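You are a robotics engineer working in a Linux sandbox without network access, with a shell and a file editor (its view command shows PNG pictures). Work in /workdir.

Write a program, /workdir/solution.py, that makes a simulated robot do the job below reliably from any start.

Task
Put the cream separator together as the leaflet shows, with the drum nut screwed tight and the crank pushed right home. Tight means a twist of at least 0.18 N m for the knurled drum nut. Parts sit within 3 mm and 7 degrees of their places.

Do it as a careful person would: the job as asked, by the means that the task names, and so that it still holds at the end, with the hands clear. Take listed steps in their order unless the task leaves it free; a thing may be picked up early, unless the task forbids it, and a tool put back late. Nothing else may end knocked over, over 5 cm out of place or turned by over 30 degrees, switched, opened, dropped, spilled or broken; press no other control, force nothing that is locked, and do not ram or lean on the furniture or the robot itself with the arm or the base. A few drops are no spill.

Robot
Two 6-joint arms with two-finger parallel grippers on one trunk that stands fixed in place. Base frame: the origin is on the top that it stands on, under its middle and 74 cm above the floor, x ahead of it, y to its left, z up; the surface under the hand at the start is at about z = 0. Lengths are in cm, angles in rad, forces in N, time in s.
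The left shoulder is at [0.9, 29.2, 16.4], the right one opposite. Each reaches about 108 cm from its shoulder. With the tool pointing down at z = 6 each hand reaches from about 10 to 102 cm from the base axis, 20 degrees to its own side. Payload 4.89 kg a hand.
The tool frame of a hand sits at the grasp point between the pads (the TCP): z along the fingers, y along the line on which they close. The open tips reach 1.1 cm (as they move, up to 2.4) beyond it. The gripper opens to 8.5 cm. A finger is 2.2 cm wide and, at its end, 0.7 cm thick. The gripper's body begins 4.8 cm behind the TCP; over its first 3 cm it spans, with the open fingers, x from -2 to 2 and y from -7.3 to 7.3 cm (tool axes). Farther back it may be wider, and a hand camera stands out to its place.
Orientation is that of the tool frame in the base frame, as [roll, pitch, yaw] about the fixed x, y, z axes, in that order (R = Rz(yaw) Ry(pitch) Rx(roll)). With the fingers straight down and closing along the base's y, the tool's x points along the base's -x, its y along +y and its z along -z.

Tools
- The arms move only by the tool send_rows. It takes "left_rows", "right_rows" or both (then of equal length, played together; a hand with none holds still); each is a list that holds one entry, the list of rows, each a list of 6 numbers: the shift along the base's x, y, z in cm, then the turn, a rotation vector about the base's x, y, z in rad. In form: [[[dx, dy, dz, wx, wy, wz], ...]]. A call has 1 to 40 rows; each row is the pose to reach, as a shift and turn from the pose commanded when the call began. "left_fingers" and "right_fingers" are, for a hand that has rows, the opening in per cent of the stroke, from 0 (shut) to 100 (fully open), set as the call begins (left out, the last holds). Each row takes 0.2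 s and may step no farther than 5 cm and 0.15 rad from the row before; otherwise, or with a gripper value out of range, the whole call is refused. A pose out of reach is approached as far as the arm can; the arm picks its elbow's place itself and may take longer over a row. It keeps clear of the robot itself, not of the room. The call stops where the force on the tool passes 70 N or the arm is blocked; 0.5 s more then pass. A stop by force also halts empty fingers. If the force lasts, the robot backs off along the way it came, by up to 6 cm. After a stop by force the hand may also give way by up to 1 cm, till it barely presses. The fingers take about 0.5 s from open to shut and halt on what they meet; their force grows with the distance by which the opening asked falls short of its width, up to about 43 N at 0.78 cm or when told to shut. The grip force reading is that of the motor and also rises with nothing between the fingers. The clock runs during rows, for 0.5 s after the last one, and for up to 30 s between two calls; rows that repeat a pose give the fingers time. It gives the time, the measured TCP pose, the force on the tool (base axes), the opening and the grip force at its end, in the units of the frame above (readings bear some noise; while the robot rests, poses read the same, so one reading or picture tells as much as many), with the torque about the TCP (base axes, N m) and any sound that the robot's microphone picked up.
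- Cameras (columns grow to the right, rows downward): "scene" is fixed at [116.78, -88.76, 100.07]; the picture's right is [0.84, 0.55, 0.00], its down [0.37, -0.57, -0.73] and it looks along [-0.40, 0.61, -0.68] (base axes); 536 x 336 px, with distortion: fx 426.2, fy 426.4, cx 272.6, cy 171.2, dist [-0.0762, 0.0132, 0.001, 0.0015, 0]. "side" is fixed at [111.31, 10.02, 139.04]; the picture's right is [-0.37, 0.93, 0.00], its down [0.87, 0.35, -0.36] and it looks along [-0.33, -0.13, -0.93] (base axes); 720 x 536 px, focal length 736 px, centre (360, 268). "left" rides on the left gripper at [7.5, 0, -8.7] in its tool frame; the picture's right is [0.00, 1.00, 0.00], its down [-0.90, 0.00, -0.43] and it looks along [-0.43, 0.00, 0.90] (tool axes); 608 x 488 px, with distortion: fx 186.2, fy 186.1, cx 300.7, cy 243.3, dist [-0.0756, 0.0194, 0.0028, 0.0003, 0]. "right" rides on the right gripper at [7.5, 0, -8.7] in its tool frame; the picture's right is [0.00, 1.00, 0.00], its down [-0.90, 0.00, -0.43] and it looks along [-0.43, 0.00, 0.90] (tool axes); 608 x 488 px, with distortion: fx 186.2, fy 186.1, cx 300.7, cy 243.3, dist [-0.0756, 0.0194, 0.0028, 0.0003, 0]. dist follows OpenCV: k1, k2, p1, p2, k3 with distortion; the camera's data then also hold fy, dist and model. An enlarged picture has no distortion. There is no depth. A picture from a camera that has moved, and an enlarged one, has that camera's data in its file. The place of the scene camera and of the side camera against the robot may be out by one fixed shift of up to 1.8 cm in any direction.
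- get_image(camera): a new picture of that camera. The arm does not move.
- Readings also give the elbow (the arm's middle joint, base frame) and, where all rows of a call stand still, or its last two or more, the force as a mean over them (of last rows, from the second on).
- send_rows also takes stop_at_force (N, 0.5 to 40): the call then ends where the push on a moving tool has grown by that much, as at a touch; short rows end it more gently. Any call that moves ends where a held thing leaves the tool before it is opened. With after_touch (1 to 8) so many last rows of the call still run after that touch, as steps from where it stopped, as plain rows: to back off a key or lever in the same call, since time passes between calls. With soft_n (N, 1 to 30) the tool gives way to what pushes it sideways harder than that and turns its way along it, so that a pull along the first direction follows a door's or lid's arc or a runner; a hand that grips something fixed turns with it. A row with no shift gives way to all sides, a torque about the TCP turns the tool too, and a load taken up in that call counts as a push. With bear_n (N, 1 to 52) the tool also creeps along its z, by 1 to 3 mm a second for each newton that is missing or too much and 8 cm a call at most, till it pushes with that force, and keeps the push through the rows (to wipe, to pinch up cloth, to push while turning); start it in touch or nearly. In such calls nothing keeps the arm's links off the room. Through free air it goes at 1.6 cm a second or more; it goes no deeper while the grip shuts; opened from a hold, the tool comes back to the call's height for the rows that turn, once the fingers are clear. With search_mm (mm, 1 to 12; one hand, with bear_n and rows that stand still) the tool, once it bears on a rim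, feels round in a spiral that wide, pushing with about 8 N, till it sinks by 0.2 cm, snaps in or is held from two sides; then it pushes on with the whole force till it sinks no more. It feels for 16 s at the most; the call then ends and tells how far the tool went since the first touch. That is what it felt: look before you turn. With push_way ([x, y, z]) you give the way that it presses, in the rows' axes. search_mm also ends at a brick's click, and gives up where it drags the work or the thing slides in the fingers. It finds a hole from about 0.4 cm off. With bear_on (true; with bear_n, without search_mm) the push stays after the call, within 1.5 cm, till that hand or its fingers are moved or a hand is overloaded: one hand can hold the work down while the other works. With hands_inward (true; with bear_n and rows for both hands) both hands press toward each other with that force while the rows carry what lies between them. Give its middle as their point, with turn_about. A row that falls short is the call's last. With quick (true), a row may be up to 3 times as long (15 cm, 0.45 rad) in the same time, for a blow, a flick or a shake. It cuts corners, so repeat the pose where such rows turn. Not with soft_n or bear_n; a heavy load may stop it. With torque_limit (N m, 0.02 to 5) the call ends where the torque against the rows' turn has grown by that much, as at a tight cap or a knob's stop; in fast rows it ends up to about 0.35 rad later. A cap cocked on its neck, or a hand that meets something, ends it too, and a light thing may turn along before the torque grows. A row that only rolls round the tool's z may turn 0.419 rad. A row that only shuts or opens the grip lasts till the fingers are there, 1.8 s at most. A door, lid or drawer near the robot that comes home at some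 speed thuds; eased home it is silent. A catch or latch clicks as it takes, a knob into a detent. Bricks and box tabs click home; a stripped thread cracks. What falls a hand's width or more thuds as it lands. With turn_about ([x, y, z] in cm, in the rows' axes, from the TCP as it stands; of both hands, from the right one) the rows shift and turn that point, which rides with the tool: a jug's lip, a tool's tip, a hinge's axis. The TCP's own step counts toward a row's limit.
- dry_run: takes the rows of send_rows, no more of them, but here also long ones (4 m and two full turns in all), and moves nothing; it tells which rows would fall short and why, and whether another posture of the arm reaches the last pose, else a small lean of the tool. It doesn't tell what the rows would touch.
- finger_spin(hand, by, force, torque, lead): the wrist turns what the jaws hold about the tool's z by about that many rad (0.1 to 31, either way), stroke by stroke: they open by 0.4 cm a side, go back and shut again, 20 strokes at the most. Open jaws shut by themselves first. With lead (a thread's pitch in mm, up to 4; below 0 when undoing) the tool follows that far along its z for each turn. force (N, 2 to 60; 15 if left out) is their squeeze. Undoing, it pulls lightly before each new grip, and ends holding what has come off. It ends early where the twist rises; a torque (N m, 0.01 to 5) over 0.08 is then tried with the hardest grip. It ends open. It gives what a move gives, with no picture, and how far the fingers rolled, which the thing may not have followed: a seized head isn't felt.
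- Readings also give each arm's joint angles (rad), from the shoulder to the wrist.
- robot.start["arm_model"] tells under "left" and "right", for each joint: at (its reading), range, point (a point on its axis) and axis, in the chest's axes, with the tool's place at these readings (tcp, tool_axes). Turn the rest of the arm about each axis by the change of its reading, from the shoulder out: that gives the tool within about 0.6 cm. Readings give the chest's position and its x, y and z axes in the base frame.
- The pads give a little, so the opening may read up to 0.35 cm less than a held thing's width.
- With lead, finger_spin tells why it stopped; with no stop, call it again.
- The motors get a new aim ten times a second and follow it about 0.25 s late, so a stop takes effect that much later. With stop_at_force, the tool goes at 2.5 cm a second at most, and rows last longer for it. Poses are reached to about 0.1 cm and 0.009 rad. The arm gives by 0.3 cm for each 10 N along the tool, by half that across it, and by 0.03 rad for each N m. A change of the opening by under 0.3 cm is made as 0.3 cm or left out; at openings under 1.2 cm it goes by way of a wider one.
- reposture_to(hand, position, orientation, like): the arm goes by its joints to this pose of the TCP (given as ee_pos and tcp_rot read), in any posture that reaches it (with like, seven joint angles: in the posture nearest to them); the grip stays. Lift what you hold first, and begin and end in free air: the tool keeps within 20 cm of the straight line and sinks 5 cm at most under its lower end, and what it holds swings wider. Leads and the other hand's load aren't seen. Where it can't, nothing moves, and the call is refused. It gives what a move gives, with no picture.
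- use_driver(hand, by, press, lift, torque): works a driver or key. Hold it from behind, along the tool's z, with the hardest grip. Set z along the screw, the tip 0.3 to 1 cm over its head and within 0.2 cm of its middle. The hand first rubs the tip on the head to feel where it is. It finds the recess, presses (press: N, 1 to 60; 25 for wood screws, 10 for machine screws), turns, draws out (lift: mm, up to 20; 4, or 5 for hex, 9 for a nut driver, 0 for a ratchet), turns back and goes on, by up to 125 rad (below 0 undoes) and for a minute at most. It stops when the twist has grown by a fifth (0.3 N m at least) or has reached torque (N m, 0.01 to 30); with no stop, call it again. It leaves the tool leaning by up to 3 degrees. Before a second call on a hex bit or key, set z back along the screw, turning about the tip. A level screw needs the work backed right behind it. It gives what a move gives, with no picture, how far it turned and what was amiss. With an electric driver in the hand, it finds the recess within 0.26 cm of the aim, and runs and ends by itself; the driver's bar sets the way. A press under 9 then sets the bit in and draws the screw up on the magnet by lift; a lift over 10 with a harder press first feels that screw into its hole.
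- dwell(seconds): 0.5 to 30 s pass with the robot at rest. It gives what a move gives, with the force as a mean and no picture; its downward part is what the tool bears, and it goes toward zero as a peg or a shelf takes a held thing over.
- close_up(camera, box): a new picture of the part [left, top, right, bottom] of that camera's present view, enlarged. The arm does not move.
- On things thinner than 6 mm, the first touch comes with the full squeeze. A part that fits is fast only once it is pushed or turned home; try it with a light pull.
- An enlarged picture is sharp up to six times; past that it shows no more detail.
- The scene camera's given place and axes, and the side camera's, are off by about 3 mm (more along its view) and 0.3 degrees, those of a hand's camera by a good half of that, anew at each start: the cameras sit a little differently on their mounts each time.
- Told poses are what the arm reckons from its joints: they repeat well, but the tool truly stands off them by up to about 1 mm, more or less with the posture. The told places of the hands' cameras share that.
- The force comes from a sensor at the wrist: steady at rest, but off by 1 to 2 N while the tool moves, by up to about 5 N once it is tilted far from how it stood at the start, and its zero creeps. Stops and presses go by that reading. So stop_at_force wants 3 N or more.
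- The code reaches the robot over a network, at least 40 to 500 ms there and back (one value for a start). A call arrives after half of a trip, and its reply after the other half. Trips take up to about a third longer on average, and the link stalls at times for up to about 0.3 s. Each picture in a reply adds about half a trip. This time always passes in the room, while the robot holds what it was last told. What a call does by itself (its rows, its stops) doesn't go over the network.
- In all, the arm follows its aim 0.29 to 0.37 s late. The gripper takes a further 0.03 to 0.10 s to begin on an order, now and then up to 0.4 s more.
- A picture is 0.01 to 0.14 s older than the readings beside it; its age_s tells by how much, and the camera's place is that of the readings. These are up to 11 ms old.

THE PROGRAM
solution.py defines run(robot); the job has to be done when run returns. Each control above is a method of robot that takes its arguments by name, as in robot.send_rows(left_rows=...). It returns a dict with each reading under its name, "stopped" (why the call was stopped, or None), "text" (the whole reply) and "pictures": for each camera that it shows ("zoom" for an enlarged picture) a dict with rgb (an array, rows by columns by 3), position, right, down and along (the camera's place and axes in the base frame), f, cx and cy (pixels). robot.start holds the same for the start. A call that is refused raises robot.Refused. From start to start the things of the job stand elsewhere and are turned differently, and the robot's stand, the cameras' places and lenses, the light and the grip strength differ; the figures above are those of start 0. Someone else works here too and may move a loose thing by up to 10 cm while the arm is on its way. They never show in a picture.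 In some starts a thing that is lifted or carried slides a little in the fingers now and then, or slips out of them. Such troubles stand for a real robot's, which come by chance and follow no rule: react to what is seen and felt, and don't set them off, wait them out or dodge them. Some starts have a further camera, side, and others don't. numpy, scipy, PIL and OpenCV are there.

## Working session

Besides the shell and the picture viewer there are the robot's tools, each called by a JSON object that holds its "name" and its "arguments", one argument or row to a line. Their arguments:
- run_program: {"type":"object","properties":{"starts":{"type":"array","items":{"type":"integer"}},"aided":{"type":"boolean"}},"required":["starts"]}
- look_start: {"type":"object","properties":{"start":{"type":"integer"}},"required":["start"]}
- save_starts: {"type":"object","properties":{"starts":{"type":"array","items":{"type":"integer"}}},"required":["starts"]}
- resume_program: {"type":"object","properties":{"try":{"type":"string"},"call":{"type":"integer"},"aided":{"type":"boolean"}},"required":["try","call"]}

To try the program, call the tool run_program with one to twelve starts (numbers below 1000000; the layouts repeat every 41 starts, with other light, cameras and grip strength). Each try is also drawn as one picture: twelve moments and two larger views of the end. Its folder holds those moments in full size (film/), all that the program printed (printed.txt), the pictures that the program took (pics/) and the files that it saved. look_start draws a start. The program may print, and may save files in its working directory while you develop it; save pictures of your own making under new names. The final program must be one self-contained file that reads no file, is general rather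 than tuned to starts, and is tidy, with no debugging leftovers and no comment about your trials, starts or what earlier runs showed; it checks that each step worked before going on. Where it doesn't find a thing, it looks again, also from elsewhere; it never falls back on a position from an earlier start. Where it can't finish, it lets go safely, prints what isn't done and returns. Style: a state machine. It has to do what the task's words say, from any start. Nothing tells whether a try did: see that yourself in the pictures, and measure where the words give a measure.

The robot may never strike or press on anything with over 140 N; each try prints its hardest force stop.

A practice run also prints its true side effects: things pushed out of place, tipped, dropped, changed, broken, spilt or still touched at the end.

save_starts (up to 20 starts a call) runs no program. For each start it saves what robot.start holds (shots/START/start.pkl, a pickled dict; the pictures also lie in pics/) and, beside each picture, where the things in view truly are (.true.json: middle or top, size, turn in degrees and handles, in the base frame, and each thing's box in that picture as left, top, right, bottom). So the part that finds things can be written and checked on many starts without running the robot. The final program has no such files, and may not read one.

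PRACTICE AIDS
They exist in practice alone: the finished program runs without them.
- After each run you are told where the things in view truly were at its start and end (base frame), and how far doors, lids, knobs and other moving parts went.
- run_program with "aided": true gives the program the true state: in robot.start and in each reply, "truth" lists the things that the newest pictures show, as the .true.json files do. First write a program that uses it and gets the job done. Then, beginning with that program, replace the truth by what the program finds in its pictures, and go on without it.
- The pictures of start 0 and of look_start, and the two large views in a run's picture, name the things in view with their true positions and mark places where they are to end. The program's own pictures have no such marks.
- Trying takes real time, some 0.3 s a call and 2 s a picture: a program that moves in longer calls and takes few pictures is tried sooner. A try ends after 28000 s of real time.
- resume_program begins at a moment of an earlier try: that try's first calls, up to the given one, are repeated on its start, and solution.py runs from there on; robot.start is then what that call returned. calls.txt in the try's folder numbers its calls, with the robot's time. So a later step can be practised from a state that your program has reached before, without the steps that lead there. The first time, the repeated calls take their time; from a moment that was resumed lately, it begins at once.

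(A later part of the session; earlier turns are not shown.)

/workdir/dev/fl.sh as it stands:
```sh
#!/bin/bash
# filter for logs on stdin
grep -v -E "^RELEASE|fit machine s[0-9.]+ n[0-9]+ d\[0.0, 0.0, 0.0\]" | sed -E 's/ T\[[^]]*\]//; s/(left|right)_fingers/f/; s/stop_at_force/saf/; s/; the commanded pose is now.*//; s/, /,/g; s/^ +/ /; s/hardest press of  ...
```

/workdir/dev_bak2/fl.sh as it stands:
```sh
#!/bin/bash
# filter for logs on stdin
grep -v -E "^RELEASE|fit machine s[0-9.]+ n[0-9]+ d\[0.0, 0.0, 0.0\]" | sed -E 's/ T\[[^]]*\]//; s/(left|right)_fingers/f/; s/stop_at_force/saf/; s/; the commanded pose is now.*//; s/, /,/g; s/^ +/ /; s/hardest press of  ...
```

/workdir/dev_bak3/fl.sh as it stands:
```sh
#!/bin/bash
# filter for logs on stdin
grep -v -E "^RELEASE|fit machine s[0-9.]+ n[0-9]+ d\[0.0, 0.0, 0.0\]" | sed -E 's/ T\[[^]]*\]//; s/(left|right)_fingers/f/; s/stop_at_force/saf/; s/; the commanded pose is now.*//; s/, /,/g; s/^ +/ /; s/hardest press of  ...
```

```bash
cd /workdir/dev; cat g_plan.py
```

```text
# ---------------------------------------------------------------- planning

STEEPEST = np.radians(76)  # the tool's greatest lean from the vertical


class Space:
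    """The room that the things and the other arm leave to a hand."""

    def __init__(self, hand, other_arm, other_joints, things):
        self.hand, self.arm = hand, hand.arm
        self.slabs = [(thing.pose, thing.shape.pieces[0]) for thing in things if thing.part in (tray, mat)]
        clouds = [thing.points[thing.shape.points[:, 2] > 1] if thing.part in (tray, mat) else thing.points
                  for thing in things if thing.part is not leaflet]
        solid = np.vstack([*clouds, -100 * Z])
        paper = np.vstack([*[thing.points[::3] for thing in things if thing.part is leaflet], -100 * Z])
        self.points = np.vstack([solid, paper])
        self.tree, self.solid, self.paper = cKDTree(self.points), cKDTree(solid), cKDTree(paper)
        self.other, self.other_radii = other_arm.links(other_joints)
        hand_points = other_arm.chain(other_joints)[2](gripper(8.5).points[::100])
        self.other = np.vstack([self.other, hand_points])
        self.other_radii = np.r_[self.other_radii, np.ones(len(hand_points))]

    def floor(self, points, margin=0.3):
        """The height of the bench, the tray or the mat under each point."""
        height = np.zeros(len(points))
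        for pose, slab in self.slabs:
            local = pose.inv()(points)[:, :2]
            inside = ((local > slab.low[:2] - margin) & (local < slab.high[:2] + margin)).all(axis=1)
            height[inside] = slab.high[2]
        return height

    def headroom(self, points):
        """How far the lowest of these points is over what lies under it."""
        low = points[points[:, 2] < points[:, 2].min() + 1]
        return float((low[:, 2] - self.floor(low)).min())

    def gripper_room(self, tool, opening):
        """The least distance from the gripper to a thing, up to 1."""
        shape = gripper(opening)
        near = tool.inv()(self.points[self.tree.query_ball_point(tool(shape.middle), shape.radius + 1)])
        near = near[((near > shape.hull.min(axis=0) - 1) & (near < shape.hull.max(axis=0) + 1)).all(axis=1)]
        return float(shape.distance(Pose(), near).min(initial=1.0))

    def room(self, points):
        """The least distance from these points to a thing, the bench or the other arm, up to 3."""
        things = self.tree.query(points, distance_upper_bound=3)[0].min()
        arm = (np.linalg.norm(points[::12, None] - self.other, axis=2) - self.other_radii).min() - 3
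        return min(things, self.headroom(points), arm, 3.0)

    def arm_room(self, joints):
        """The least room round the arm's links, and how far the upper arm, if it stands steep, brushes the leaflet aside."""
        middles, radii = self.arm.links(joints)
        other = (np.linalg.norm(middles[:, None] - self.other, axis=2) - self.other_radii).min(axis=1) - 3
        paper, steep = self.paper.query(middles)[0] - 0.5, (radii >= 5) & (joints[1] < 0.6)
        room = np.min([self.solid.query(middles)[0], other, middles[:, 2] - 0.8, np.where(steep, np.inf, paper)], axis=0)
        return float((room - radii).min()), float(np.max(radii - paper, initial=0, where=steep))

    def posture(self, tool, shifts, sweep=0.0):
        """The joints for a pose that the arm can take and leave by these shifts, and what the posture costs; or None."""
        joints = self.arm.solve(tool)
        if joints is None or joints[5] + sweep > self.arm.high[5] - 0.1:
            return None
        shifted = [self.arm.solve(tool.shifted(shift), joints) for shift in shifts]
        if any(other is None for other in shifted):
            return None
        rooms, brushes = zip(*[self.arm_room(other) for other in [joints, *shifted]])
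        spare = np.minimum(joints - self.arm.low, self.arm.high - joints).min()
        stretch = crowding(joints[2] - 0.35, 0.5) + crowding(abs(np.sin(joints[4])) - 0.3, 0.3)
        cost = crowding(min(rooms), 4) + 1.2 * max(brushes) + crowding(spare, 0.5) + stretch
        return (joints, cost) if min(rooms) > 1.0 and max(brushes) < 7 else None


def crowding(room, wanted):
    """What it costs to have less room than wanted."""
    return 3 * np.maximum(1 - room / wanted, 0) ** 2


def lean_of(tool):
    return np.pi - tool.tilt


class Plan:
    """A pose for a hand's tool and what it costs, with the joints for it, the grip and the thing's pose in the tool."""

    def __init__(self, cost, hand, tool, joints, grip=None, hold=None):
        self.cost, self.hand, self.tool, self.joints, self.grip, self.hold = cost, hand, tool, joints, grip, hold


def plan_release(space, grip, hold, poses, back, joints, sweep=0.0, good=0.0):
    """The best of these poses in which to let a held thing go. It comes to them from back (a vector) away."""
    tools = [pose @ hold.inv() for pose in poses]
    start, best = space.arm.chain(joints)[2], None
    tools.sort(key=lambda tool: np.linalg.norm(rotvec_of(tool.R @ start.R.T)))
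    for tool in tools:
        if lean_of(tool) > STEEPEST or space.headroom(tool(gripper(grip.open).hull)) < 0.05:
            continue
        posture = space.posture(tool, [back + 2 * Z, 5 * grip.way_out(tool)], sweep)
        if posture is None:
            continue
        cost = posture[1] + 0.08 * np.abs(posture[0] - joints).sum() + 0.3 * lean_of(tool)
        if best and cost >= best.cost:
            continue
        shifts = [0.3 * unit(back), 0.35 * back, 0.7 * back, back, 3 * grip.way_out(tool)]
        room = min(space.gripper_room(tool.shifted(shift), grip.open) for shift in shifts)
        cost += crowding(room, 0.5)
        if room > 0.08 and (best is None or cost < best.cost):
            best = Plan(cost, space.hand, tool, posture[0], grip, hold)
            if cost < good:
                break
    return best


def plan_seating(space, grip, hold, step, machine, joints, good=0.0):
    """How to bring a held part to its place on the machine (a pose). One that is to be turned is held end on."""
    if step.sweep and hold.axis[2] > -0.99:
        return None
    drop = step.drop + grip.drop
    seat = machine @ step.seat.shifted(step.way * drop)
    poses = [seat @ Pose(R=turn(Z * yaw)) for yaw in np.arange(0, FULL - 0.01, step.part.period or np.pi / 8)]
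    return plan_release(space, grip, hold, poses, machine.R @ step.way * (step.travel - drop), joints, step.sweep, good)


def plan_push(space, point, way, back):
    """How to push with the shut fingers' tips on a point, against the level direction way, from back away."""
    tips, plans = gripper(0.0).points[gripper(0.0).points[:, 2] > tip_reach(0.0) - 0.1], []
    for lean, aside, roll in itertools.product((0.3, 0.6, 0.9), (0, 0.6, -0.6, 1.2, -1.2), range(4)):
        tool = Pose(R=turn(Z * (heading(way) + aside)) @ turn(Y * lean) @ DOWN @ turn(Z * roll * np.pi / 2))
        depth = tool(tips) @ way
        tool = tool.shifted(point - tool(tips)[depth < depth.min() + 0.05].mean(axis=0))
        posture = space.posture(tool, [way * back, way * back + 2 * Z])
        if posture and space.gripper_room(tool.shifted(way * 0.5), 0.0) > 0.6:
            moves = 0.1 * np.abs(posture[0] - space.hand.joints).sum()
            plans.append(Plan(posture[1] + abs(lean - 0.6) + abs(aside) + 0.3 * (roll % 2) + moves, space.hand, tool, posture[0]))
    return min(plans, key=lambda plan: plan.cost, default=None)


def plan_drag(space, thing, bench, shunned):
    """How to set the shut fingers on a thing, and the level direction in which it has most room; or None.

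    Directions like a shunned one count for less.
    """
    points, inward = thing.points, unit(np.r_[bench.mean(axis=0) - thing.middle[:2], 0])

    def freedom(way):
        room = sum(space.tree.query(points[::3] + way * d, distance_upper_bound=2)[0].clip(0, 2).min() for d in (1, 2.5, 4))
        return room + way @ inward - 2 * sum(way @ other > 0.7 for other in shunned)

    way = max((level(angle) for angle in np.arange(12) * FULL / 12), key=freedom)
    aim, plans = thing.middle + 0.3 * thing.shape.radius * way, []
    for point in sorted(points[::max(len(points) // 60, 1)], key=lambda point: np.linalg.norm((point - aim)[:2])):
        top = points[np.linalg.norm((points - point)[:, :2], axis=1) < 1.0, 2].max()
        for yaw in np.arange(-3, 5) * np.pi / 4:
            tool = pointing_down(np.r_[point[:2], top + tip_reach(0.0)], yaw)
            own = gripper(0.0).distance(tool.shifted(Z * 0.6), points).min()
            posture = own > 0.2 and space.gripper_room(tool, 0.0) > 0.3 and space.posture(tool, [4 * Z, 4 * way])
            if posture:
                room = min(space.gripper_room(tool.shifted(way * d), 0.0) for d in (0, 2, 4))
                plans.append(Plan(posture[1] + crowding(room, 1) + 0.1 * abs(yaw), space.hand, tool, posture[0]))
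        if plans:
            return min(plans, key=lambda plan: plan.cost), way
    return None


def free_spots(space, thing, bench):
    """A few flat places with room for this thing, each with its cost. bench gives two corners of the bench's top."""
    reach = min(thing.shape.radius, 4)
    spots = np.stack(np.meshgrid(*[np.arange(low + reach + 2, high - reach - 2, 1.5) for low, high in bench.T], [0.0]), -1).reshape(-1, 3)
    spots[:, 2] = space.floor(spots, reach)
    room = cKDTree(space.points[:, :2]).query(spots[:, :2])[0] - reach
    usable = (room > 0.8) & (spots[:, 2] == space.floor(spots, -reach))
    overhead, brink = space.tree.query(spots + 18 * Z)[0], np.abs(spots[:, None, :2] - bench).min(axis=(1, 2))
    costs = (0.02 * np.linalg.norm(spots - thing.middle, axis=1) + 0.5 * (crowding(room, 7) + crowding(overhead, 22))
             + crowding(brink, 14) + crowding(spots[:, 0] - bench[0, 0], 25))
    chosen = []
    for i in np.flatnonzero(usable)[np.argsort(costs[usable])]:
        if len(chosen) < 8 and all(np.linalg.norm(spots[i] - other) > 9 for other, _ in chosen):
            chosen.append((spots[i], costs[i]))
    return chosen


def grasps(thing, grips):
    """The poses of the tool that may take a thing as it lies, each with its cost and grip."""
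    pose = thing.pose
    if thing.part.period == 0 and pose.tilt > 0.05:
        pose = pose @ Pose(R=turn(Z * heading(np.cross(pose.R.T @ Z, Z))))
    for grip in grips:
        for cost, local in grip.holds:
            tool = pose @ local
            if lean_of(tool) < STEEPEST - 0.08 and abs(tool.R[2, 1]) < 0.45:
                yield cost + lean_of(tool) ** 2 + 2 * abs(tool.R[2, 1]), tool, grip


def plan_grasp(space, thing, tool, grip):
    """The plan to take a thing with the tool at this pose, or None if there is no room for it."""
    out = grip.way_out(tool)
    if min(space.headroom(tool(gripper(w).hull)) for w in (grip.open, grip.width)) < 0.04:
        return None
    if min(gripper(grip.open).distance(tool.shifted(out * d), thing.points).min() for d in (0, 1, 2.5)) < 0.03:
        return None
    room = min(space.gripper_room(tool.shifted(shift), grip.open) for shift in (0 * out, 2 * out, 4 * out, 2.5 * Z))
    posture = space.posture(tool, [6 * Z, 6 * out]) if room > 0.12 else None
    if posture is None:
        return None
    cost = crowding(room, 1.0) + posture[1] + 0.05 * abs(posture[0][5] - space.hand.joints[5])
    return Plan(cost, space.hand, tool, posture[0], grip, tool.inv() @ thing.pose)


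class Handling:
    """A search for a cheap chain of grasps and set-downs that brings a part to its place on the machine.

    Each branch is a generator that yields what it expects the whole chain to cost before it does more work; the
    branch that expects least goes on.
    """

    DETOUR = 8.0  # what a set-down and a new grasp cost
    FAIR = 1.5  # a set-down or a later grasp that costs less than this is followed up at once

    def __init__(self, spaces, step, machine, axes, spots):
        self.spaces, self.step, self.part, self.machine, self.spots = spaces, step, step.part, machine, spots
        self.queue, self.order, self.visited, self.seatings, self.places = [], itertools.count(), set(), {}, {}
        self.chain, self.cost = None, np.inf
        self.rests = [*self.part.rests, *([] if self.part.at_rest(axes) else [axes])]  # it may be moved as it lies
        self.followed = [0] * len(self.rests)  # set-downs that led nowhere so far make more of their kind wait
        self.aside = None  # some way to put the part down

    def advance(self, branch):
        expected = next(branch, None)
        if expected is not None:
            heapq.heappush(self.queue, (expected, next(self.order), branch))

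    def solve(self):
        """The first plan of the chain, or None."""
        for _ in range(150000):
            if self.queue and not self.chain:
                self.advance(heapq.heappop(self.queue)[2])
        return self.chain and self.chain[0]

    def key(self, label, pose):
        return (label, *np.round(np.r_[pose.p, pose.axis, pose.R[:, 0] * bool(self.part.period)], 2))

    def seating(self, space, grip, hold):
        """What it costs to bring the part to its place, held like this."""
        key = self.key(space, hold)
        if key not in self.seatings:
            plan = plan_seating(space, grip, hold, self.step, self.machine, space.hand.joints, good=0.5)
            self.seatings[key] = plan.cost if plan else np.inf
        return self.seatings[key]

    def onward(self, lying, spaces, limit):
        """The least that it costs, up to limit, to take the part as it lies and bring it straight to its place.

        The grasp is tried in each of spaces; with none, it only has to clear the ground.
        """
        for cost, tool, grip in sorted(grasps(lying, self.part.grips), key=lambda grasp: grasp[0]):
            if cost < limit and tool(gripper(grip.open).hull)[:, 2].min() > lying.bottom:
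                for space in self.spaces:
                    total = cost + self.seating(space, grip, tool.inv() @ lying.pose)
                    if total < limit and space in spaces:
                        plan = plan_grasp(space, lying, tool, grip)
                        total += max(plan.cost - self.FAIR, 0) if plan else np.inf
                    limit = min(limit, total)
        return limit

    def outlooks(self):
        """For each of the part's rests, the least that it costs to go on from there."""
        least = [self.onward(Thing(self.part, resting(self.part.shape, R)), (), 2 * self.DETOUR) for R in self.rests]
        return np.minimum(least, min(least) + self.DETOUR)

    def take(self, space, thing, grips, cost=0.0, chain=(), shunned=()):
        """Adds the ways to take a thing with one hand. Those like a shunned pose of the tool cost more."""
        for more, tool, grip in grasps(thing, grips):
            more += 1.5 * sum(np.trace(tool.R @ other.R.T) > 2.75 for other in shunned)
            self.advance(self.grasp(space, thing, tool, grip, cost + more, chain))

    def grasp(self, space, thing, tool, grip, cost, chain):
        yield cost
        hold = tool.inv() @ thing.pose
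        seating = self.seating(space, grip, hold)
        ahead = seating if seating < np.inf else self.DETOUR + min(self.outlooks)
        yield cost + ahead
        plan = self.key(space, hold) not in self.visited and plan_grasp(space, thing, tool, grip)
        if plan:
            cost, chain = cost + plan.cost - self.FAIR * bool(chain), (*chain, plan)
            yield cost + ahead - 0.25
            if seating < np.inf:
                self.chain, self.cost = chain, cost + seating
            else:
                self.put(space, grip, plan.hold, cost, chain)

    def put(self, space, grip, hold, cost=0.0, chain=()):
        """Adds the ways to put the held part down in one of its rests. It may topple the last of the way."""
        if self.key(space, hold) in self.visited:
            return
        self.visited.add(self.key(space, hold))
        for rank, rest in enumerate(self.rests):
            if not self.part.period:
                rest = rest @ turn(Z * (heading(-rest[2]) - heading(hold.R[2])))
            fingers, rights = rest @ hold.R[2], self.part.rights * (rest[2, 2] > 0.99)
            lean = np.arccos(np.clip(-fingers[2], -1, 1))
            for topple in {max(lean - limit, 0) for limit in np.radians([58, 70]) if lean - limit <= rights}:
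                R = turn(unit(np.cross(fingers, -Z)) * topple) @ rest
                for (spot, more), yaw in itertools.product(self.spots, np.arange(12) * FULL / 12):
                    more += self.DETOUR + 3 * topple + 5 * max(lean - topple - 1.02, 0)
                    held, lying = (resting(self.part.shape, turn(Z * yaw) @ axes, gap) for axes, gap in ((R, 0.15), (rest, 0)))
                    held, lying = (pose.shifted(spot - pose(self.part.shape.middle) * [1, 1, 0]) for pose in (held, lying))
                    self.advance(self.release(space, grip, hold, rank, held, lying, cost + more, chain))

    def release(self, space, grip, hold, rank, held, lying, cost, chain):
        yield cost + self.outlooks[rank]
        place = self.key(rank, lying)
        if place not in self.places:
            thing = Thing(self.part, lying)
            clear = space.tree.query(thing.points[::3], distance_upper_bound=1)[0].min() > 0.8
            self.places[place] = self.onward(thing, self.spaces, min(self.outlooks) + self.DETOUR) if clear else None
        ahead, charged = self.places[place], -1
        if ahead is None:
            return
        while charged < self.followed[rank] and place not in self.visited:
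            charged = self.followed[rank]
            yield cost + ahead + 0.5 * charged
        joints = chain[-1].joints if chain else space.hand.joints
        plan = place not in self.visited and plan_release(space, grip, hold, [held], 3 * Z, joints)
        if plan:
            cost, self.aside = cost + plan.cost - self.FAIR, self.aside or plan
            yield cost + ahead + 0.5 * charged
            if place not in self.visited:
                self.visited.add(place)
                self.followed[rank] += 1
                for taker in self.spaces:
                    self.take(taker, Thing(self.part, lying), self.part.grips, cost + 0.5 * (taker is not space), (*chain, plan))


def plan_route(space, goal, opening, joints=None):
    """Legs that take the hand, and what it holds, up, across and down to goal by the lowest clear way; or None.

    Where no straight way across is clear, it goes round.
    """
    hand, arm = space.hand, space.arm
    joints = arm.solve(goal, joints)
    if joints is None:
        return None
    allowed = max(space.arm_room(end)[1] for end in (hand.joints, joints)) + 0.5
    body = gripper(max(opening, hand.opening)).points[::7]
    if hand.held:
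        body = np.vstack([body, hand.hold(hand.held.shape.points[::3])])

    def corners(pose, seed):
        for rise in (0, 2, 4.5, 8, 12, 17, 23, 30):
            corner = pose.shifted(Z * rise)
            seed = arm.solve(corner, seed)
            if seed is None or (rise and space.arm_room(seed)[0] < 0):
                return
            if space.room(corner(body)) > 0.5:
                yield rise, corner, seed

    def across(first, last):
        (_, a, from_joints), (_, b, to_joints) = first, last
        count = int(max(np.linalg.norm(b.p - a.p) / 2, np.abs(to_joints - from_joints).max() / 0.15)) + 2
        between = np.linspace(from_joints, to_joints, count + 1)[1:-1]
        poses = [arm.chain(joints)[2] for joints in between]
        for i in sorted(range(len(poses)), key=lambda i: (i % 4, abs(i - count / 2))):
            from_ends = min(np.linalg.norm(poses[i].p - end.p) + 8 * np.linalg.norm(rotvec_of(poses[i].R @ end.R.T))
                            for end in (a, b))
            room, brush = space.arm_room(between[i])
            if space.room(poses[i](body)) < min(0.4 + 0.3 * from_ends, 2) or room < 0.3 or brush > allowed:
                return None
        return [*poses, b]

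    def detours(pairs):
        chance = np.random.default_rng(0)
        for spread in np.linspace(0.1, 0.6, 400 if pairs else 0):
            first, last = pairs[chance.integers(len(pairs))]
            via = first[2] + chance.uniform(0.2, 0.8) * (last[2] - first[2]) + chance.normal(0, spread, 6) * [1, 1, 1, 1, 0.5, 0.5]
            pose = arm.chain(via)[2]
            if lean_of(pose) < STEEPEST and arm.solve(pose, via) is not None and space.room(pose(body)) > 2.5:
                yield first, (0, pose, via), last

    pairs = sorted(itertools.product(corners(hand.pose, hand.joints), corners(goal, joints)), key=lambda pair: pair[0][0] + pair[1][0])
    for stops in itertools.chain(pairs, detours(pairs)):
        paths = list(itertools.takewhile(bool, itertools.starmap(across, zip(stops, stops[1:]))))
        if len(paths) == len(stops) - 1:
            return [stops[0][1]] * (stops[0][0] > 0) + paths + [goal] * (stops[-1][0] > 0)
    return None
```

```bash
cd /workdir/runs; ls | tail -12; for r in 037_*; do echo $r $(stat -c %y $r/found.pkl | cut -c12-19) $(stat -c %y $r/log.txt | cut -c1-19) $(grep -E '^[A-Z]+ .* t=' $r/log.txt | tail -1); done
```

```text
036_start38
036_start7
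037_start0
037_start12
037_start13
037_start20
037_start21
037_start25
037_start28
037_start3
037_start31
037_start7
037_start0 07:47:25 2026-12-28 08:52:17 FINISH float right t=2382 c851
037_start12 07:48:20 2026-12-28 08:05:33 FINISH seal right t=912 c384
037_start13 07:47:21 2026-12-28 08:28:11 FINISH right t=1180 c429
037_start20 07:48:06 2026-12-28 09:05:11 FINISH left t=2490 c810
037_start21 07:49:09 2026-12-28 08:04:28 FINISH seal right t=798 c280
037_start25 07:48:03 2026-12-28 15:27:53 TIGHTEN drum nut right t=7009 c856
037_start28 07:47:14 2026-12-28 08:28:57 FINISH left t=1157 c445
037_start3 07:48:06 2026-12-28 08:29:28 FINISH left t=1229 c461
037_start31 07:47:50 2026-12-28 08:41:53 FINISH right t=1682 c545
037_start7 07:48:03 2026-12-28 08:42:06 FINISH steel spout left t=1988 c733
```

```bash
cd /workdir/dev; awk '/^CHOOSE drum nut/{p=1} p' ../runs/037_start25/log.txt | ./fl.sh | grep -v -E "fit machine" | sed -n 20,120p
```

```text
INSPECT drum nut right t=871 c335
 c336  {f: 100.0} -> [47.65,7.1,22.42] w8.52 F[-0.6,0.5,1.6]  
 c338  {f: 100.0} -> [47.68,7.16,22.49] w8.52 F[-1.1,-0.2,1.2]  
 c340  {f: 100.0} -> [47.67,7.16,22.46] w8.52 F[-0.4,0.1,0.2]  
 onlook 1 [0.0,-1.69,-1.1] s0.51 n474 cpu0.2
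 fit drum nut s0.40 n309 d[-0.02,0.05,-1.09] -> [47.64,7.18,13.33] y103 t2.3  #127
 fit drum nut s0.39 n307 d[-0.02,0.05,-1.59] -> [47.64,7.18,13.33] y103 t2.1  #128
 fit drum nut s0.07 n536 d[0.01,0.02,-0.09] -> [47.66,7.16,15.33] y103 t0.4  #129
 fit drum nut s0.42 n305 d[-0.02,0.02,-1.38] -> [47.64,7.15,13.34] y98 t5.1  #132
 fit drum nut s0.34 n576 d[0.0,0.0,0.0] -> [47.64,7.15,13.34] y98 t5.1  #133
 fit drum nut s0.09 n536 d[0.02,0.04,-0.36] -> [47.67,7.17,14.96] y108 t4.3  #134
 fit drum nut s0.07 n573 d[0.0,0.0,0.0] -> [47.67,7.17,14.96] y108 t4.3  #135
 fit drum nut s0.09 n570 d[0.19,-0.31,0.04] -> [47.85,6.82,15.96] y104 t9.7  #136
 fit drum nut s0.09 n568 d[0.0,0.0,0.0] -> [47.85,6.82,15.96] y104 t9.7  #137
drum nut: it isn't in its place
HUNT drum nut right t=885 c342
 c343  {f: 100.0} -> [47.66,7.16,27.68] w8.52 F[-0.7,0.0,0.2]  
 c345  {f: 100.0} -> [47.66,7.18,27.64] w8.52 F[-1.1,0.4,1.2]  
 c347  {f: 100.0} -> [47.62,7.12,27.68] w8.52 F[-0.8,0.3,0.9]  
 locate L5 drum nut cpu3: [50.34,0.86,1.16] y-170 t87.1 0.47 ; [50.42,0.32,1.01] y-1 t3.5 0.00 
 c349  {f: 100.0} -> [50.45,0.25,7.68] w8.52 F[-0.2,0.5,1.2]  
 c351  {f: 100.0} -> [50.41,0.39,11.68] w8.52 F[-1.0,0.6,1.1]  
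 c353  {f: 100.0} -> [50.4,0.35,11.66] w8.52 F[-0.5,0.0,1.2]  
 fit drum nut s0.44 n426 d[-0.03,0.08,0.22] -> [50.31,0.94,1.37] y-170 t88.0  #138
 fit drum nut s0.42 n470 d[0.0,0.0,0.0] -> [50.31,0.94,1.37] y-170 t88.0  #139
CHOOSE drum nut right t=920 c354
 plan right cost 12.05 lean 33 [50.71,-1.36,2.68] j [0.3,0.5,2.0,2.6,1.0,1.7] cpu 1.9
APPROACH drum nut right t=920 c354
 c355  {f: 45.88} -> [51.24,-4.19,7.13] w3.92 F[-0.9,0.3,0.3]  
 fit drum nut s0.53 n158 d[-0.02,-0.08,0.28] -> [50.29,0.87,1.65] y-171 t90.2  #140
 fit drum nut s0.54 n316 d[0.01,0.02,-0.11] -> [50.3,0.88,1.54] y-171 t90.2  #141
 plan right cost 11.71 lean 35 [50.68,-1.47,2.76] j [0.3,0.5,2.0,2.6,1.0,1.7] cpu 1.7
GRIP drum nut right t=930 c358
 c359  {f: 45.88} -> [50.96,-2.97,4.99] w3.89 F[-2.1,0.5,1.0]  
 c360  {saf: 4.0} -> [50.72,-1.48,2.76] w3.92 F[-1.1,0.5,2.3]  
 c361  {f: 0.0} -> [50.73,-1.49,2.76] w2.83 F[-1.0,0.5,2.3]  
CARRY drum nut right t=944 c362
 plan right cost 11.71 lean 35 [50.68,-1.47,2.76] j [0.3,0.5,2.0,2.6,1.0,1.7] cpu 0.0
SET_DOWN drum nut right t=944 c362
 fit drum nut s0.49 n136 d[0.02,0.38,0.09] -> [35.24,-14.7,3.03] y171 t3.6  #142
 fit drum nut s0.23 n146 d[-0.03,-0.12,0.24] -> [35.19,-15.2,2.59] y171 t26.2  #143
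 fit drum nut s0.65 n146 d[0.01,0.41,-0.2] -> [35.24,-14.41,2.83] y170 t7.6  #144
 c365  {saf: 3.0} -> [35.29,-13.84,3.81] w2.83 F[-0.3,-1.0,1.0] load [35.23,-14.72,1.38] y170 t0.3 
 c366  {f: 45.88} -> [35.28,-13.85,3.81] w3.96 F[-0.3,-1.1,1.8] load [35.22,-14.73,1.38] y170 t0.2 
drum nut: put down to be taken anew
CHOOSE drum nut right t=958 c367
 plan right cost 0.72 lean 0 [35.24,-14.73,3.98] j [0.4,0.1,2.4,2.5,1.6,-1.5] cpu 0.1
APPROACH drum nut right t=958 c367
 c368  {f: 45.88} -> [34.89,-14.54,9.05] w3.96 F[-1.5,-0.3,0.5]  
 c369  {f: 45.88} -> [35.24,-14.78,8.32] w3.96 F[-1.9,-0.5,1.3]  
 fit drum nut s0.55 n167 d[0.21,-0.9,-0.23] -> [35.44,-15.62,1.14] y170 t1.7  #145
 fit drum nut s0.47 n120 d[-0.01,0.02,0.01] -> [35.38,-15.46,0.81] y170 t0.0  #146
 fit drum nut s0.56 n283 d[-0.03,0.1,-0.23] -> [35.41,-15.52,0.91] y170 t0.7  #147
 plan right cost 0.25 lean 1 [35.39,-15.5,3.52] j [0.4,0.1,2.4,2.5,1.6,-1.8] cpu 0.5
GRIP drum nut right t=973 c372
 c373  {f: 45.88} -> [35.41,-15.45,5.27] w3.96 F[-0.4,-0.3,1.5]  
 c374  {saf: 4.0} -> [35.37,-15.55,3.55] w3.96 F[-0.7,-0.6,1.8]  
 c375  {f: 0.0} -> [35.37,-15.55,3.55] w2.88 F[-0.6,-0.3,1.7]  
CARRY drum nut right t=984 c376
 plan right cost 0.17 lean 0 [47.66,7.08,17.95] j [0.7,0.4,1.5,1.9,1.6,-1.9] cpu 0.1
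AIM drum nut right t=989 c377
 onlook 1 [-0.03,-1.77,-1.08] s0.50 n478 cpu0.2
 fit drum nut s0.57 n173 d[-0.02,0.0,-0.01] -> [47.63,7.2,16.81] y-167 t0.8  #149
INSERT drum nut right t=989 c380
 c381  {saf: 4.0} -> [47.65,7.14,17.76] w2.88 F[-0.9,0.2,-0.3] load [47.67,7.18,15.11] y-167 t0.2 
TIGHTEN drum nut right t=995 c381
 c382  {bear_n: 5.0,torque_limit: 0.15} -> [47.7,7.15,17.09] w2.88 F[-2.8,-0.1,6.6] load [47.7,7.11,14.44] y32 t0.3 
 c383  {bear_n: 5.0,torque_limit: 0.15} -> [47.72,7.13,17.08] w2.88 F[-2.7,0.1,5.9] load [47.68,7.11,14.43] y-24 t0.3 
 c384 finger_spin {by: 14.0,force: 25.0,torque: 0.3,lead: 1.5} -> [47.55,7.11,17.09] w4.37 F[-1.2,-0.0,0.3] load [47.56,7.1,14.44] y74 t0.8 fingers rolled: 13.998 | strokes: 6
 c385 finger_spin {by: 14.0,force: 25.0,torque: 0.3,lead: 1.5} -> [47.61,7.16,17.13] w4.37 F[-0.9,0.1,1.3] load [47.55,7.1,14.49] y-8 t0.8 fingers rolled: 13.998 | strokes: 6
 c386 finger_spin {by: 14.0,force: 25.0,torque: 0.3,lead: 1.5} -> [47.66,7.18,17.43] w4.37 F[-1.0,-0.3,1.7] load [47.63,7.18,14.78] y90 t1.7 fingers rolled: 13.998 | strokes: 6
 c387 finger_spin {by: 14.0,force: 25.0,torque: 0.3,lead: 1.5} -> [47.68,7.15,18.02] w0.00 F[-1.2,0.9,2.2] load [47.65,7.17,15.37] y109 t1.9 fingers rolled: 12.217 | strokes: 5 | stopped: th
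 c388 finger_spin {by: 14.0,force: 25.0,torque: 0.3,lead: 1.5} -> [47.68,7.15,18.02] w0.00 F[-1.4,1.3,1.3] load [47.65,7.17,15.37] y109 t1.9 fingers rolled: 0.0 | strokes: 0 | stopped: the j
 c389  {f: 45.88} -> [47.68,7.15,18.01] w3.89 F[-0.7,0.7,1.1] load [47.65,7.17,15.36] y109 t1.9 
CHECK drum nut right t=1243 c390
 onlook 1 [0.01,-1.76,-1.02] s0.53 n475 cpu0.2
 fit drum nut s0.50 n224 d[-0.02,-0.04,0.04] -> [47.63,7.15,14.4] y103 t0.1  #150
 fit drum nut s0.51 n224 d[-0.03,-0.05,-0.45] -> [47.63,7.14,14.41] y103 t0.1  #151
 fit drum nut s0.51 n224 d[-0.03,-0.05,-0.94] -> [47.63,7.14,14.42] y103 t0.1  #152
INSPECT drum nut right t=1243 c392
 c393  {f: 100.0} -> [47.65,7.21,22.39] w8.52 F[-1.1,0.3,0.8]  
 c395  {f: 100.0} -> [47.63,7.21,22.42] w8.52 F[-0.4,0.6,0.1]  
 c397  {f: 100.0} -> [47.7,7.2,22.41] w8.52 F[-0.5,-1.0,0.8]  
 onlook 1 [0.02,-1.74,-1.0] s0.54 n475 cpu0.2
 fit drum nut s0.55 n519 d[-0.05,-0.05,0.04] -> [47.61,7.14,14.4] y103 t0.4  #155
 fit drum nut s0.55 n523 d[-0.05,-0.05,-0.46] -> [47.61,7.14,14.4] y103 t0.4  #156
 fit drum nut s0.55 n524 d[-0.05,-0.05,-0.96] -> [47.61,7.14,14.4] y103 t0.4  #157
 fit drum nut s0.55 n519 d[-0.05,-0.05,-0.26] -> [47.6,7.14,14.4] y97 t0.4  #160
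 fit drum nut s0.51 n575 d[0.0,0.0,0.0] -> [47.6,7.14,14.4] y97 t0.4  #161
 fit drum nut s0.54 n522 d[-0.06,-0.05,-0.86] -> [47.6,7.14,14.4] y102 t0.5  #162
 fit drum nut s0.51 n576 d[0.0,0.0,0.0] -> [47.6,7.14,14.4] y102 t0.5  #163
 fit drum nut s0.17 n565 d[-0.08,-0.09,-0.09] -> [47.58,7.1,15.77] y107 t13.8  #164
 fit drum nut s0.17 n573 d[0.0,0.0,0.0] -> [47.58,7.1,15.77] y107 t13.8  #165
drum nut: it doesn't sit in its place
CHOOSE drum nut right t=1259 c399
 plan right cost 0.90 lean 0 [47.61,7.12,17.01] j [0.7,0.4,1.6,2.0,1.6,2.4] cpu 0.2
APPROACH drum nut right t=1259 c399
 c400  {f: 45.88} -> [47.66,7.12,21.25] w3.92 F[-0.8,-0.3,1.3]  
 fit drum nut s0.66 n156 d[0.02,0.07,0.13] -> [47.62,7.21,14.54] y97 t1.0  #166
 fit drum nut s0.57 n303 d[-0.02,-0.08,-0.11] -> [47.6,7.13,14.42] y97 t0.4  #167
 plan right cost 0.66 lean 0 [47.61,7.14,17.03] j [0.7,0.4,1.5,1.9,1.6,0.0] cpu 0.7
```

```bash
cd /workdir/dev; grep -E "finger_spin|bear_n: 5.0, torque|^TIGHTEN" ../runs/037_start25/log.txt | sed -E 's/\{by[^}]*\}//; s/ load \[[^]]*\] y-?[0-9]+ t[0-9.]+//' | cut -c1-330 | sed -n 1,26p; echo; for s in 3 13 20 28 31 0 7; do echo == $s;  grep -E "finger_spin|bear_n: 5.0, torque_limit: 0.15|^TIGHTEN|^CHECK drum nut" ../runs/037_start$s/log.txt | sed -E 's/\{by[^}]*\}//; s/ load \[[^]]*\] y-?[0-9]+ t[0-9.]+//' | cut -c1-260; done
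```

```text
    c62  {bear_n: 5.0, torque_limit: 0.1} -> [47.56, 7.18, 16.08] w1.20 F[-1.6, -1.2, 6.2] T[0.01, -0.01, 0.03] 
    c63  {bear_n: 5.0, torque_limit: 0.1} -> [47.52, 7.16, 16.14] w1.20 F[-1.1, -1.1, 4.4] T[-0.01, 0.03, -0.02] 
    c64  {bear_n: 5.0, torque_limit: 0.1} -> [47.51, 7.17, 16.11] w1.20 F[-0.6, -1.0, 3.3] T[0.07, 0.0, 0.0] 
    c65  {bear_n: 5.0, torque_limit: 0.1} -> [47.53, 7.16, 15.99] w1.20 F[-0.4, -0.5, 3.9] T[-0.04, 0.06, -0.03] 
    c66  {bear_n: 5.0, torque_limit: 0.1} -> [47.51, 7.19, 15.47] w1.20 F[-0.5, -1.0, -0.9] T[0.12, -0.1, 0.0] stopped in row 8 (right hand): the torque grew by the amount asked; the commanded pose is now the measured one
TIGHTEN drum nut right t=995 c381
    c382  {bear_n: 5.0, torque_limit: 0.15} -> [47.7, 7.15, 17.09] w2.88 F[-2.8, -0.1, 6.6] T[-0.04, -0.19, 0.02] 
    c383  {bear_n: 5.0, torque_limit: 0.15} -> [47.72, 7.13, 17.08] w2.88 F[-2.7, 0.1, 5.9] T[0.08, -0.15, 0.02] 
    c384 finger_spin  -> [47.55, 7.11, 17.09] w4.37 F[-1.2, -0.0, 0.3] T[0.04, -0.14, -0.01] fingers rolled: 13.998 | strokes: 6
    c385 finger_spin  -> [47.61, 7.16, 17.13] w4.37 F[-0.9, 0.1, 1.3] T[0.0, -0.1, -0.01] fingers rolled: 13.998 | strokes: 6
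    c386 finger_spin  -> [47.66, 7.18, 17.43] w4.37 F[-1.0, -0.3, 1.7] T[0.02, -0.11, -0.01] fingers rolled: 13.998 | strokes: 6
    c387 finger_spin  -> [47.68, 7.15, 18.02] w0.00 F[-1.2, 0.9, 2.2] T[-0.18, -0.18, 0.01] fingers rolled: 12.217 | strokes: 5 | stopped: the grip shut on nothing
    c388 finger_spin  -> [47.68, 7.15, 18.02] w0.00 F[-1.4, 1.3, 1.3] T[-0.19, -0.17, 0.0] fingers rolled: 0.0 | strokes: 0 | stopped: the jaws are shut, and hold nothing
TIGHTEN drum nut right t=1278 c406
    c407  {bear_n: 5.0, torque_limit: 0.15} -> [47.62, 7.08, 17.01] w2.88 F[-3.1, -0.5, 6.3] T[0.01, -0.06, 0.02] 
    c408  {bear_n: 5.0, torque_limit: 0.15} -> [47.63, 7.11, 17.01] w2.88 F[-3.5, -0.3, 6.1] T[0.07, 0.02, 0.03] right hand out of reach, approached as far as the arm can: row 2 (row 2: joint 6 at its end (1 is at the shoulder); short by 0.0 cm and 0.017 rad)
    c409 finger_spin  -> [47.64, 7.1, 17.11] w4.24 F[-0.5, -0.2, 1.3] T[0.0, -0.1, 0.0] fingers rolled: 13.998 | strokes: 6
    c410 finger_spin  -> [47.59, 7.18, 17.2] w4.24 F[-0.7, -0.3, 0.5] T[0.02, -0.05, 0.0] fingers rolled: 13.998 | strokes: 6
    c411 finger_spin  -> [47.52, 7.2, 17.4] w4.28 F[-1.1, -0.1, 1.2] T[-0.04, -0.22, 0.0] fingers rolled: 13.998 | strokes: 6
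    c412 finger_spin  -> [47.5, 7.19, 17.49] w4.28 F[-0.9, -0.4, 1.5] T[0.03, -0.12, -0.02] fingers rolled: 13.998 | strokes: 6
    c413 finger_spin  -> [47.5, 7.07, 17.49] w4.24 F[-0.6, -0.0, 1.0] T[0.01, -0.08, 0.0] fingers rolled: 13.998 | strokes: 6
TIGHTEN drum nut right t=1621 c431
    c432  {bear_n: 5.0, torque_limit: 0.15} -> [47.64, 7.05, 17.11] w2.88 F[-3.2, 0.2, 4.6] T[0.01, -0.04, 0.02] 
    c433  {bear_n: 5.0, torque_limit: 0.15} -> [47.67, 7.07, 17.11] w2.88 F[-3.2, 1.2, 6.1] T[0.04, -0.01, 0.04] 
    c434 finger_spin  -> [47.66, 7.12, 17.17] w4.39 F[-0.7, 0.1, 1.0] T[0.01, -0.05, -0.02] fingers rolled: 13.998 | strokes: 6
    c435 finger_spin  -> [47.51, 7.15, 17.31] w4.39 F[-0.5, 0.2, 0.7] T[-0.08, -0.04, -0.03] fingers rolled: 13.998 | strokes: 6

== 3
TIGHTEN drum nut right t=654 c291
    c292  {bear_n: 5.0, torque_limit: 0.15} -> [50.42, 8.51, 17.77] w2.83 F[-3.9, 0.6, 5.6] T[0.05, 0.1, 0.01] 
    c293  {bear_n: 5.0, torque_limit: 0.15} -> [50.42, 8.51, 17.74] w2.83 F[-1.4, 2.2, 4.0] T[0.16, 0.14, 0.03] 
    c294 finger_spin  -> [50.26, 8.41, 17.55] w4.23 F[-0.6, 0.0, -0.2] T[0.02, -0.1, -0.01] fingers rolled: 13.998 | strokes: 6
    c295 finger_spin  -> [50.19, 8.36, 17.33] w4.23 F[-0.9, 0.1, 0.1] T[0.01, -0.12, -0.01] fingers rolled: 13.998 | strokes: 6
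    c296 finger_spin  -> [50.21, 8.52, 17.19] w4.23 F[-0.4, -0.0, -0.1] T[-0.03, -0.06, -0.01] fingers rolled: 5.934 | strokes: 4 | stopped: the twist at the wrist rose to the torque asked for
CHECK drum nut right t=815 c298
== 13
TIGHTEN drum nut right t=551 c258
    c259  {bear_n: 5.0, torque_limit: 0.15} -> [43.91, 9.82, 17.67] w2.88 F[-0.9, -0.2, 4.1] T[-0.03, 0.01, 0.02] 
    c260  {bear_n: 5.0, torque_limit: 0.15} -> [43.91, 9.83, 17.64] w2.88 F[-0.7, 1.0, 4.9] T[0.02, 0.02, 0.03] 
    c261 finger_spin  -> [43.92, 9.74, 17.42] w4.36 F[-0.3, 0.5, -0.1] T[-0.06, -0.06, 0.0] fingers rolled: 13.998 | strokes: 6
    c262 finger_spin  -> [43.93, 9.74, 17.26] w4.36 F[-0.2, 0.1, -0.0] T[0.02, -0.02, -0.02] fingers rolled: 13.998 | strokes: 6
    c263 finger_spin  -> [43.94, 9.75, 17.07] w4.28 F[-0.2, -0.2, -0.2] T[0.01, -0.04, -0.01] fingers rolled: 6.039 | strokes: 4 | stopped: the twist at the wrist rose to the torque asked for
CHECK drum nut right t=714 c265
== 20
TIGHTEN drum nut right t=836 c340
    c341  {bear_n: 5.0, torque_limit: 0.15} -> [54.81, 4.22, 17.71] w2.88 F[-1.6, -0.7, 4.0] T[-0.02, 0.02, 0.07] 
    c342  {bear_n: 5.0, torque_limit: 0.15} -> [54.83, 4.23, 17.69] w2.88 F[-0.6, -0.9, 2.8] T[0.03, 0.02, 0.06] 
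    c343 finger_spin  -> [54.84, 4.18, 17.37] w4.39 F[-0.3, -0.1, -0.2] T[0.0, -0.03, 0.03] fingers rolled: 13.998 | strokes: 6
    c344 finger_spin  -> [54.71, 4.23, 17.02] w4.39 F[0.3, -0.4, -0.0] T[0.06, -0.02, 0.05] fingers rolled: 13.998 | strokes: 6
    c345 finger_spin  -> [54.7, 4.26, 16.91] w4.28 F[0.2, 0.1, -0.0] T[0.02, 0.02, 0.04] fingers rolled: 6.039 | strokes: 4 | stopped: the twist at the wrist rose to the torque asked for
CHECK drum nut right t=995 c347
== 28
TIGHTEN drum nut right t=614 c282
    c283  {bear_n: 5.0, torque_limit: 0.15} -> [42.7, 6.94, 17.86] w2.84 F[-0.2, 0.5, 3.4] T[0.02, -0.01, 0.03] 
    c284  {bear_n: 5.0, torque_limit: 0.15} -> [42.71, 6.93, 17.84] w2.84 F[-0.1, 0.2, 3.5] T[-0.08, -0.07, 0.05] 
    c285 finger_spin  -> [42.67, 6.94, 17.5] w4.24 F[-0.4, -0.3, 0.2] T[0.03, -0.04, -0.01] fingers rolled: 13.998 | strokes: 6
    c286 finger_spin  -> [42.83, 7.01, 17.23] w4.24 F[-0.2, 0.1, -0.2] T[-0.02, 0.02, 0.0] fingers rolled: 13.998 | strokes: 6
    c287 finger_spin  -> [42.84, 6.96, 17.15] w4.24 F[-0.4, 0.1, 0.0] T[-0.04, 0.0, 0.0] fingers rolled: 6.178 | strokes: 4 | stopped: the twist at the wrist rose to the torque asked for
CHECK drum nut right t=774 c289
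== 31
TIGHTEN drum nut right t=786 c314
    c315  {bear_n: 5.0, torque_limit: 0.15} -> [60.18, 14.45, 17.81] w2.87 F[0.2, 0.7, 3.1] T[-0.09, 0.03, 0.04] 
    c316  {bear_n: 5.0, torque_limit: 0.15} -> [60.21, 14.47, 17.79] w2.87 F[-1.6, 1.0, 5.4] T[-0.05, 0.1, 0.04] 
    c317 finger_spin  -> [60.1, 14.49, 17.52] w4.23 F[-0.6, 0.0, 0.3] T[0.01, -0.06, 0.0] fingers rolled: 13.998 | strokes: 6
    c318 finger_spin  -> [60.06, 14.53, 17.32] w4.23 F[-0.4, 0.0, 0.2] T[-0.03, -0.06, 0.0] fingers rolled: 13.998 | strokes: 6
    c319 finger_spin  -> [60.14, 14.49, 17.17] w4.35 F[-0.8, 0.3, 0.2] T[-0.05, -0.09, 0.01] fingers rolled: 5.585 | strokes: 4 | stopped: the twist at the wrist rose to the torque asked for
CHECK drum nut right t=950 c321
== 0
TIGHTEN drum nut right t=634 c280
    c281  {bear_n: 5.0, torque_limit: 0.15} -> [50.4, 10.18, 17.79] w2.87 F[-0.2, -0.9, 2.6] T[0.02, -0.01, 0.05] 
    c282  {bear_n: 5.0, torque_limit: 0.15} -> [50.39, 10.2, 17.77] w2.87 F[-1.5, -1.6, 4.8] T[-0.05, 0.14, 0.06] 
    c283 finger_spin  -> [50.36, 10.18, 17.43] w4.23 F[-0.1, -0.3, 0.0] T[0.0, 0.02, 0.04] fingers rolled: 13.998 | strokes: 6
    c284 finger_spin  -> [50.28, 10.11, 17.26] w4.23 F[0.0, 0.1, 0.2] T[-0.01, 0.04, 0.02] fingers rolled: 13.998 | strokes: 6
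    c285 finger_spin  -> [50.33, 10.22, 17.15] w4.23 F[0.3, -0.4, -0.1] T[0.07, 0.06, 0.01] fingers rolled: 5.899 | strokes: 4 | stopped: the twist at the wrist rose to the torque asked for
CHECK drum nut right t=798 c287
== 7
TIGHTEN drum nut right t=542 c264
    c265  {bear_n: 5.0, torque_limit: 0.15} -> [55.2, 8.92, 17.81] w2.88 F[0.0, -1.6, 3.1] T[-0.23, -0.02, 0.04] 
    c266  {bear_n: 5.0, torque_limit: 0.15} -> [55.2, 8.93, 17.78] w2.88 F[-1.2, -0.1, 4.7] T[-0.21, -0.08, 0.04] 
    c267 finger_spin  -> [55.1, 8.77, 17.44] w4.28 F[0.1, 1.0, -0.2] T[-0.09, -0.04, 0.01] fingers rolled: 13.998 | strokes: 6
    c268 finger_spin  -> [55.02, 8.68, 17.25] w4.36 F[-0.2, 0.8, -0.7] T[-0.13, -0.06, 0.01] fingers rolled: 13.998 | strokes: 6
    c269 finger_spin  -> [55.06, 8.77, 17.24] w4.28 F[-0.3, 0.7, -0.1] T[-0.08, -0.05, 0.01] fingers rolled: 5.969 | strokes: 4 | stopped: the twist at the wrist rose to the torque asked for
CHECK drum nut right t=702 c271
```

```bash
cd /workdir/runs; ls 037_start25/o1[2-5]*nut*.jpg | head -40; ls 037_start13/o*nut*.jpg; cat ../dev/ut.py | head -40
```

```text
037_start25/o124_approach_drum_nut.jpg
037_start25/o125_approach_drum_nut.jpg
037_start25/o126_approach_drum_nut.jpg
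037_start25/o127_inspect_drum_nut.jpg
037_start25/o128_inspect_drum_nut.jpg
037_start25/o129_inspect_drum_nut.jpg
037_start25/o132_inspect_drum_nut.jpg
037_start25/o133_inspect_drum_nut.jpg
037_start25/o134_inspect_drum_nut.jpg
037_start25/o135_inspect_drum_nut.jpg
037_start25/o136_inspect_drum_nut.jpg
037_start25/o137_inspect_drum_nut.jpg
037_start25/o138_hunt_drum_nut.jpg
037_start25/o139_hunt_drum_nut.jpg
037_start25/o140_approach_drum_nut.jpg
037_start25/o141_approach_drum_nut.jpg
037_start25/o142_set_down_drum_nut.jpg
037_start25/o143_set_down_drum_nut.jpg
037_start25/o144_set_down_drum_nut.jpg
037_start25/o145_approach_drum_nut.jpg
037_start25/o146_approach_drum_nut.jpg
037_start25/o147_approach_drum_nut.jpg
037_start25/o149_aim_drum_nut.jpg
037_start25/o150_check_drum_nut.jpg
037_start25/o151_check_drum_nut.jpg
037_start25/o152_check_drum_nut.jpg
037_start25/o155_inspect_drum_nut.jpg
037_start25/o156_inspect_drum_nut.jpg
037_start25/o157_inspect_drum_nut.jpg
037_start13/o110_approach_drum_nut.jpg
037_start13/o111_approach_drum_nut.jpg
037_start13/o113_aim_drum_nut.jpg
037_start13/o114_check_drum_nut.jpg
037_start13/o115_check_drum_nut.jpg
037_start13/o116_check_drum_nut.jpg
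import json,glob,cv2,numpy as np,sys,os
def load(path):
    d=json.load(open(path.replace('.png','.json')))
    for k in ('position','right','down','along','dist'):
        if k in d: d[k]=np.array(d[k],float)
    d['rgb']=cv2.imread(path)[:,:,::-1].copy(); return d
def montage(ims,cols,size=None):
    if size: ims=[cv2.resize(i,size,interpolation=cv2.INTER_AREA) for i in ims]
    H=max(i.shape[0] for i in ims); W=max(i.shape[1] for i in ims)
    rows=(len(ims)+cols-1)//cols
    o=np.zeros((rows*H,cols*W,3),np.uint8)
    for k,i in enumerate(ims):
        if i.ndim==2: i=cv2.cvtColor(i,cv2.COLOR_GRAY2BGR)
        o[k//cols*H:k//cols*H+i.shape[0],k%cols*W:k%cols*W+i.shape[1]]=i
    return o
if __name__=='__main__':
    out=sys.argv[1]; cols=int(sys.argv[2]); sc=float(sys.argv[3]); ims=[]
    for f in sys.argv[4:]:
        i=cv2.imread(f); i=cv2.resize(i,None,fx=sc,fy=sc,interpolation=cv2.INTER_AREA if sc<1 else cv2.INTER_CUBIC)
        cv2.putText(i,os.path.basename(f)[:-4],(3,14),0,0.45,(0,255,255),1); ims.append(i)
    cv2.imwrite(out,montage(ims,cols))
def ray(p,u,v):
    d=p['along']+p['right']*(u-p['cx'])/p['f']+p['down']*(v-p['cy'])/p['f']; return d/np.linalg.norm(d)
def tri(*a):
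    A=np.zeros((3,3)); b=np.zeros(3)
    for p,u,v in a:
        d=ray(p,u,v); M=np.eye(3)-np.outer(d,d); A+=M; b+=M@p['position']
    return np.linalg.solve(A,b)
def onz(p,u,v,z):
    d=ray(p,u,v); return p['position']+d*(z-p['position'][2])/d[2]
def lib(*files):
    ns={}
    exec(compile('\n'.join(open('/workdir/dev/'+f).read() for f in files),'/workdir/dev/_all.py','exec'),ns)
    open('/workdir/dev/_all.py','w').write('\n'.join(open('/workdir/dev/'+f).read() for f in files))
    return ns
def overlay(view,items,others=(),up=1,col=(0,255,0),step=None):
    im=cv2.resize(view.rgb[:,:,::-1],None,fx=up,fy=up,interpolation=cv2.INTER_CUBIC)
    for shape,pose in items:
        pts,_=shape.edges(pose,view.eye,step or max(6/view.scale(pose(shape.middle)),0.12),[o for o in others if o[0] is not shape])
        for u,v in view.project(pose(pts)):
```

```bash
cd /workdir/runs; python3 ../dev/ut.py /tmp/a.png 3 0.8 037_start25/o124_app*.jpg 037_start25/o140_app*.jpg 037_start25/o145_app*.jpg 037_start25/o149_aim*.jpg 037_start25/o166_*.jpg 037_start13/o113_aim*.jpg; ls 037_start25/pics | sed -n '1,3p;$p'; ls 037_start25/pics | wc -l
```

```text
000_left.json
000_left.png
000_right.json
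933_zoom.png
626
```

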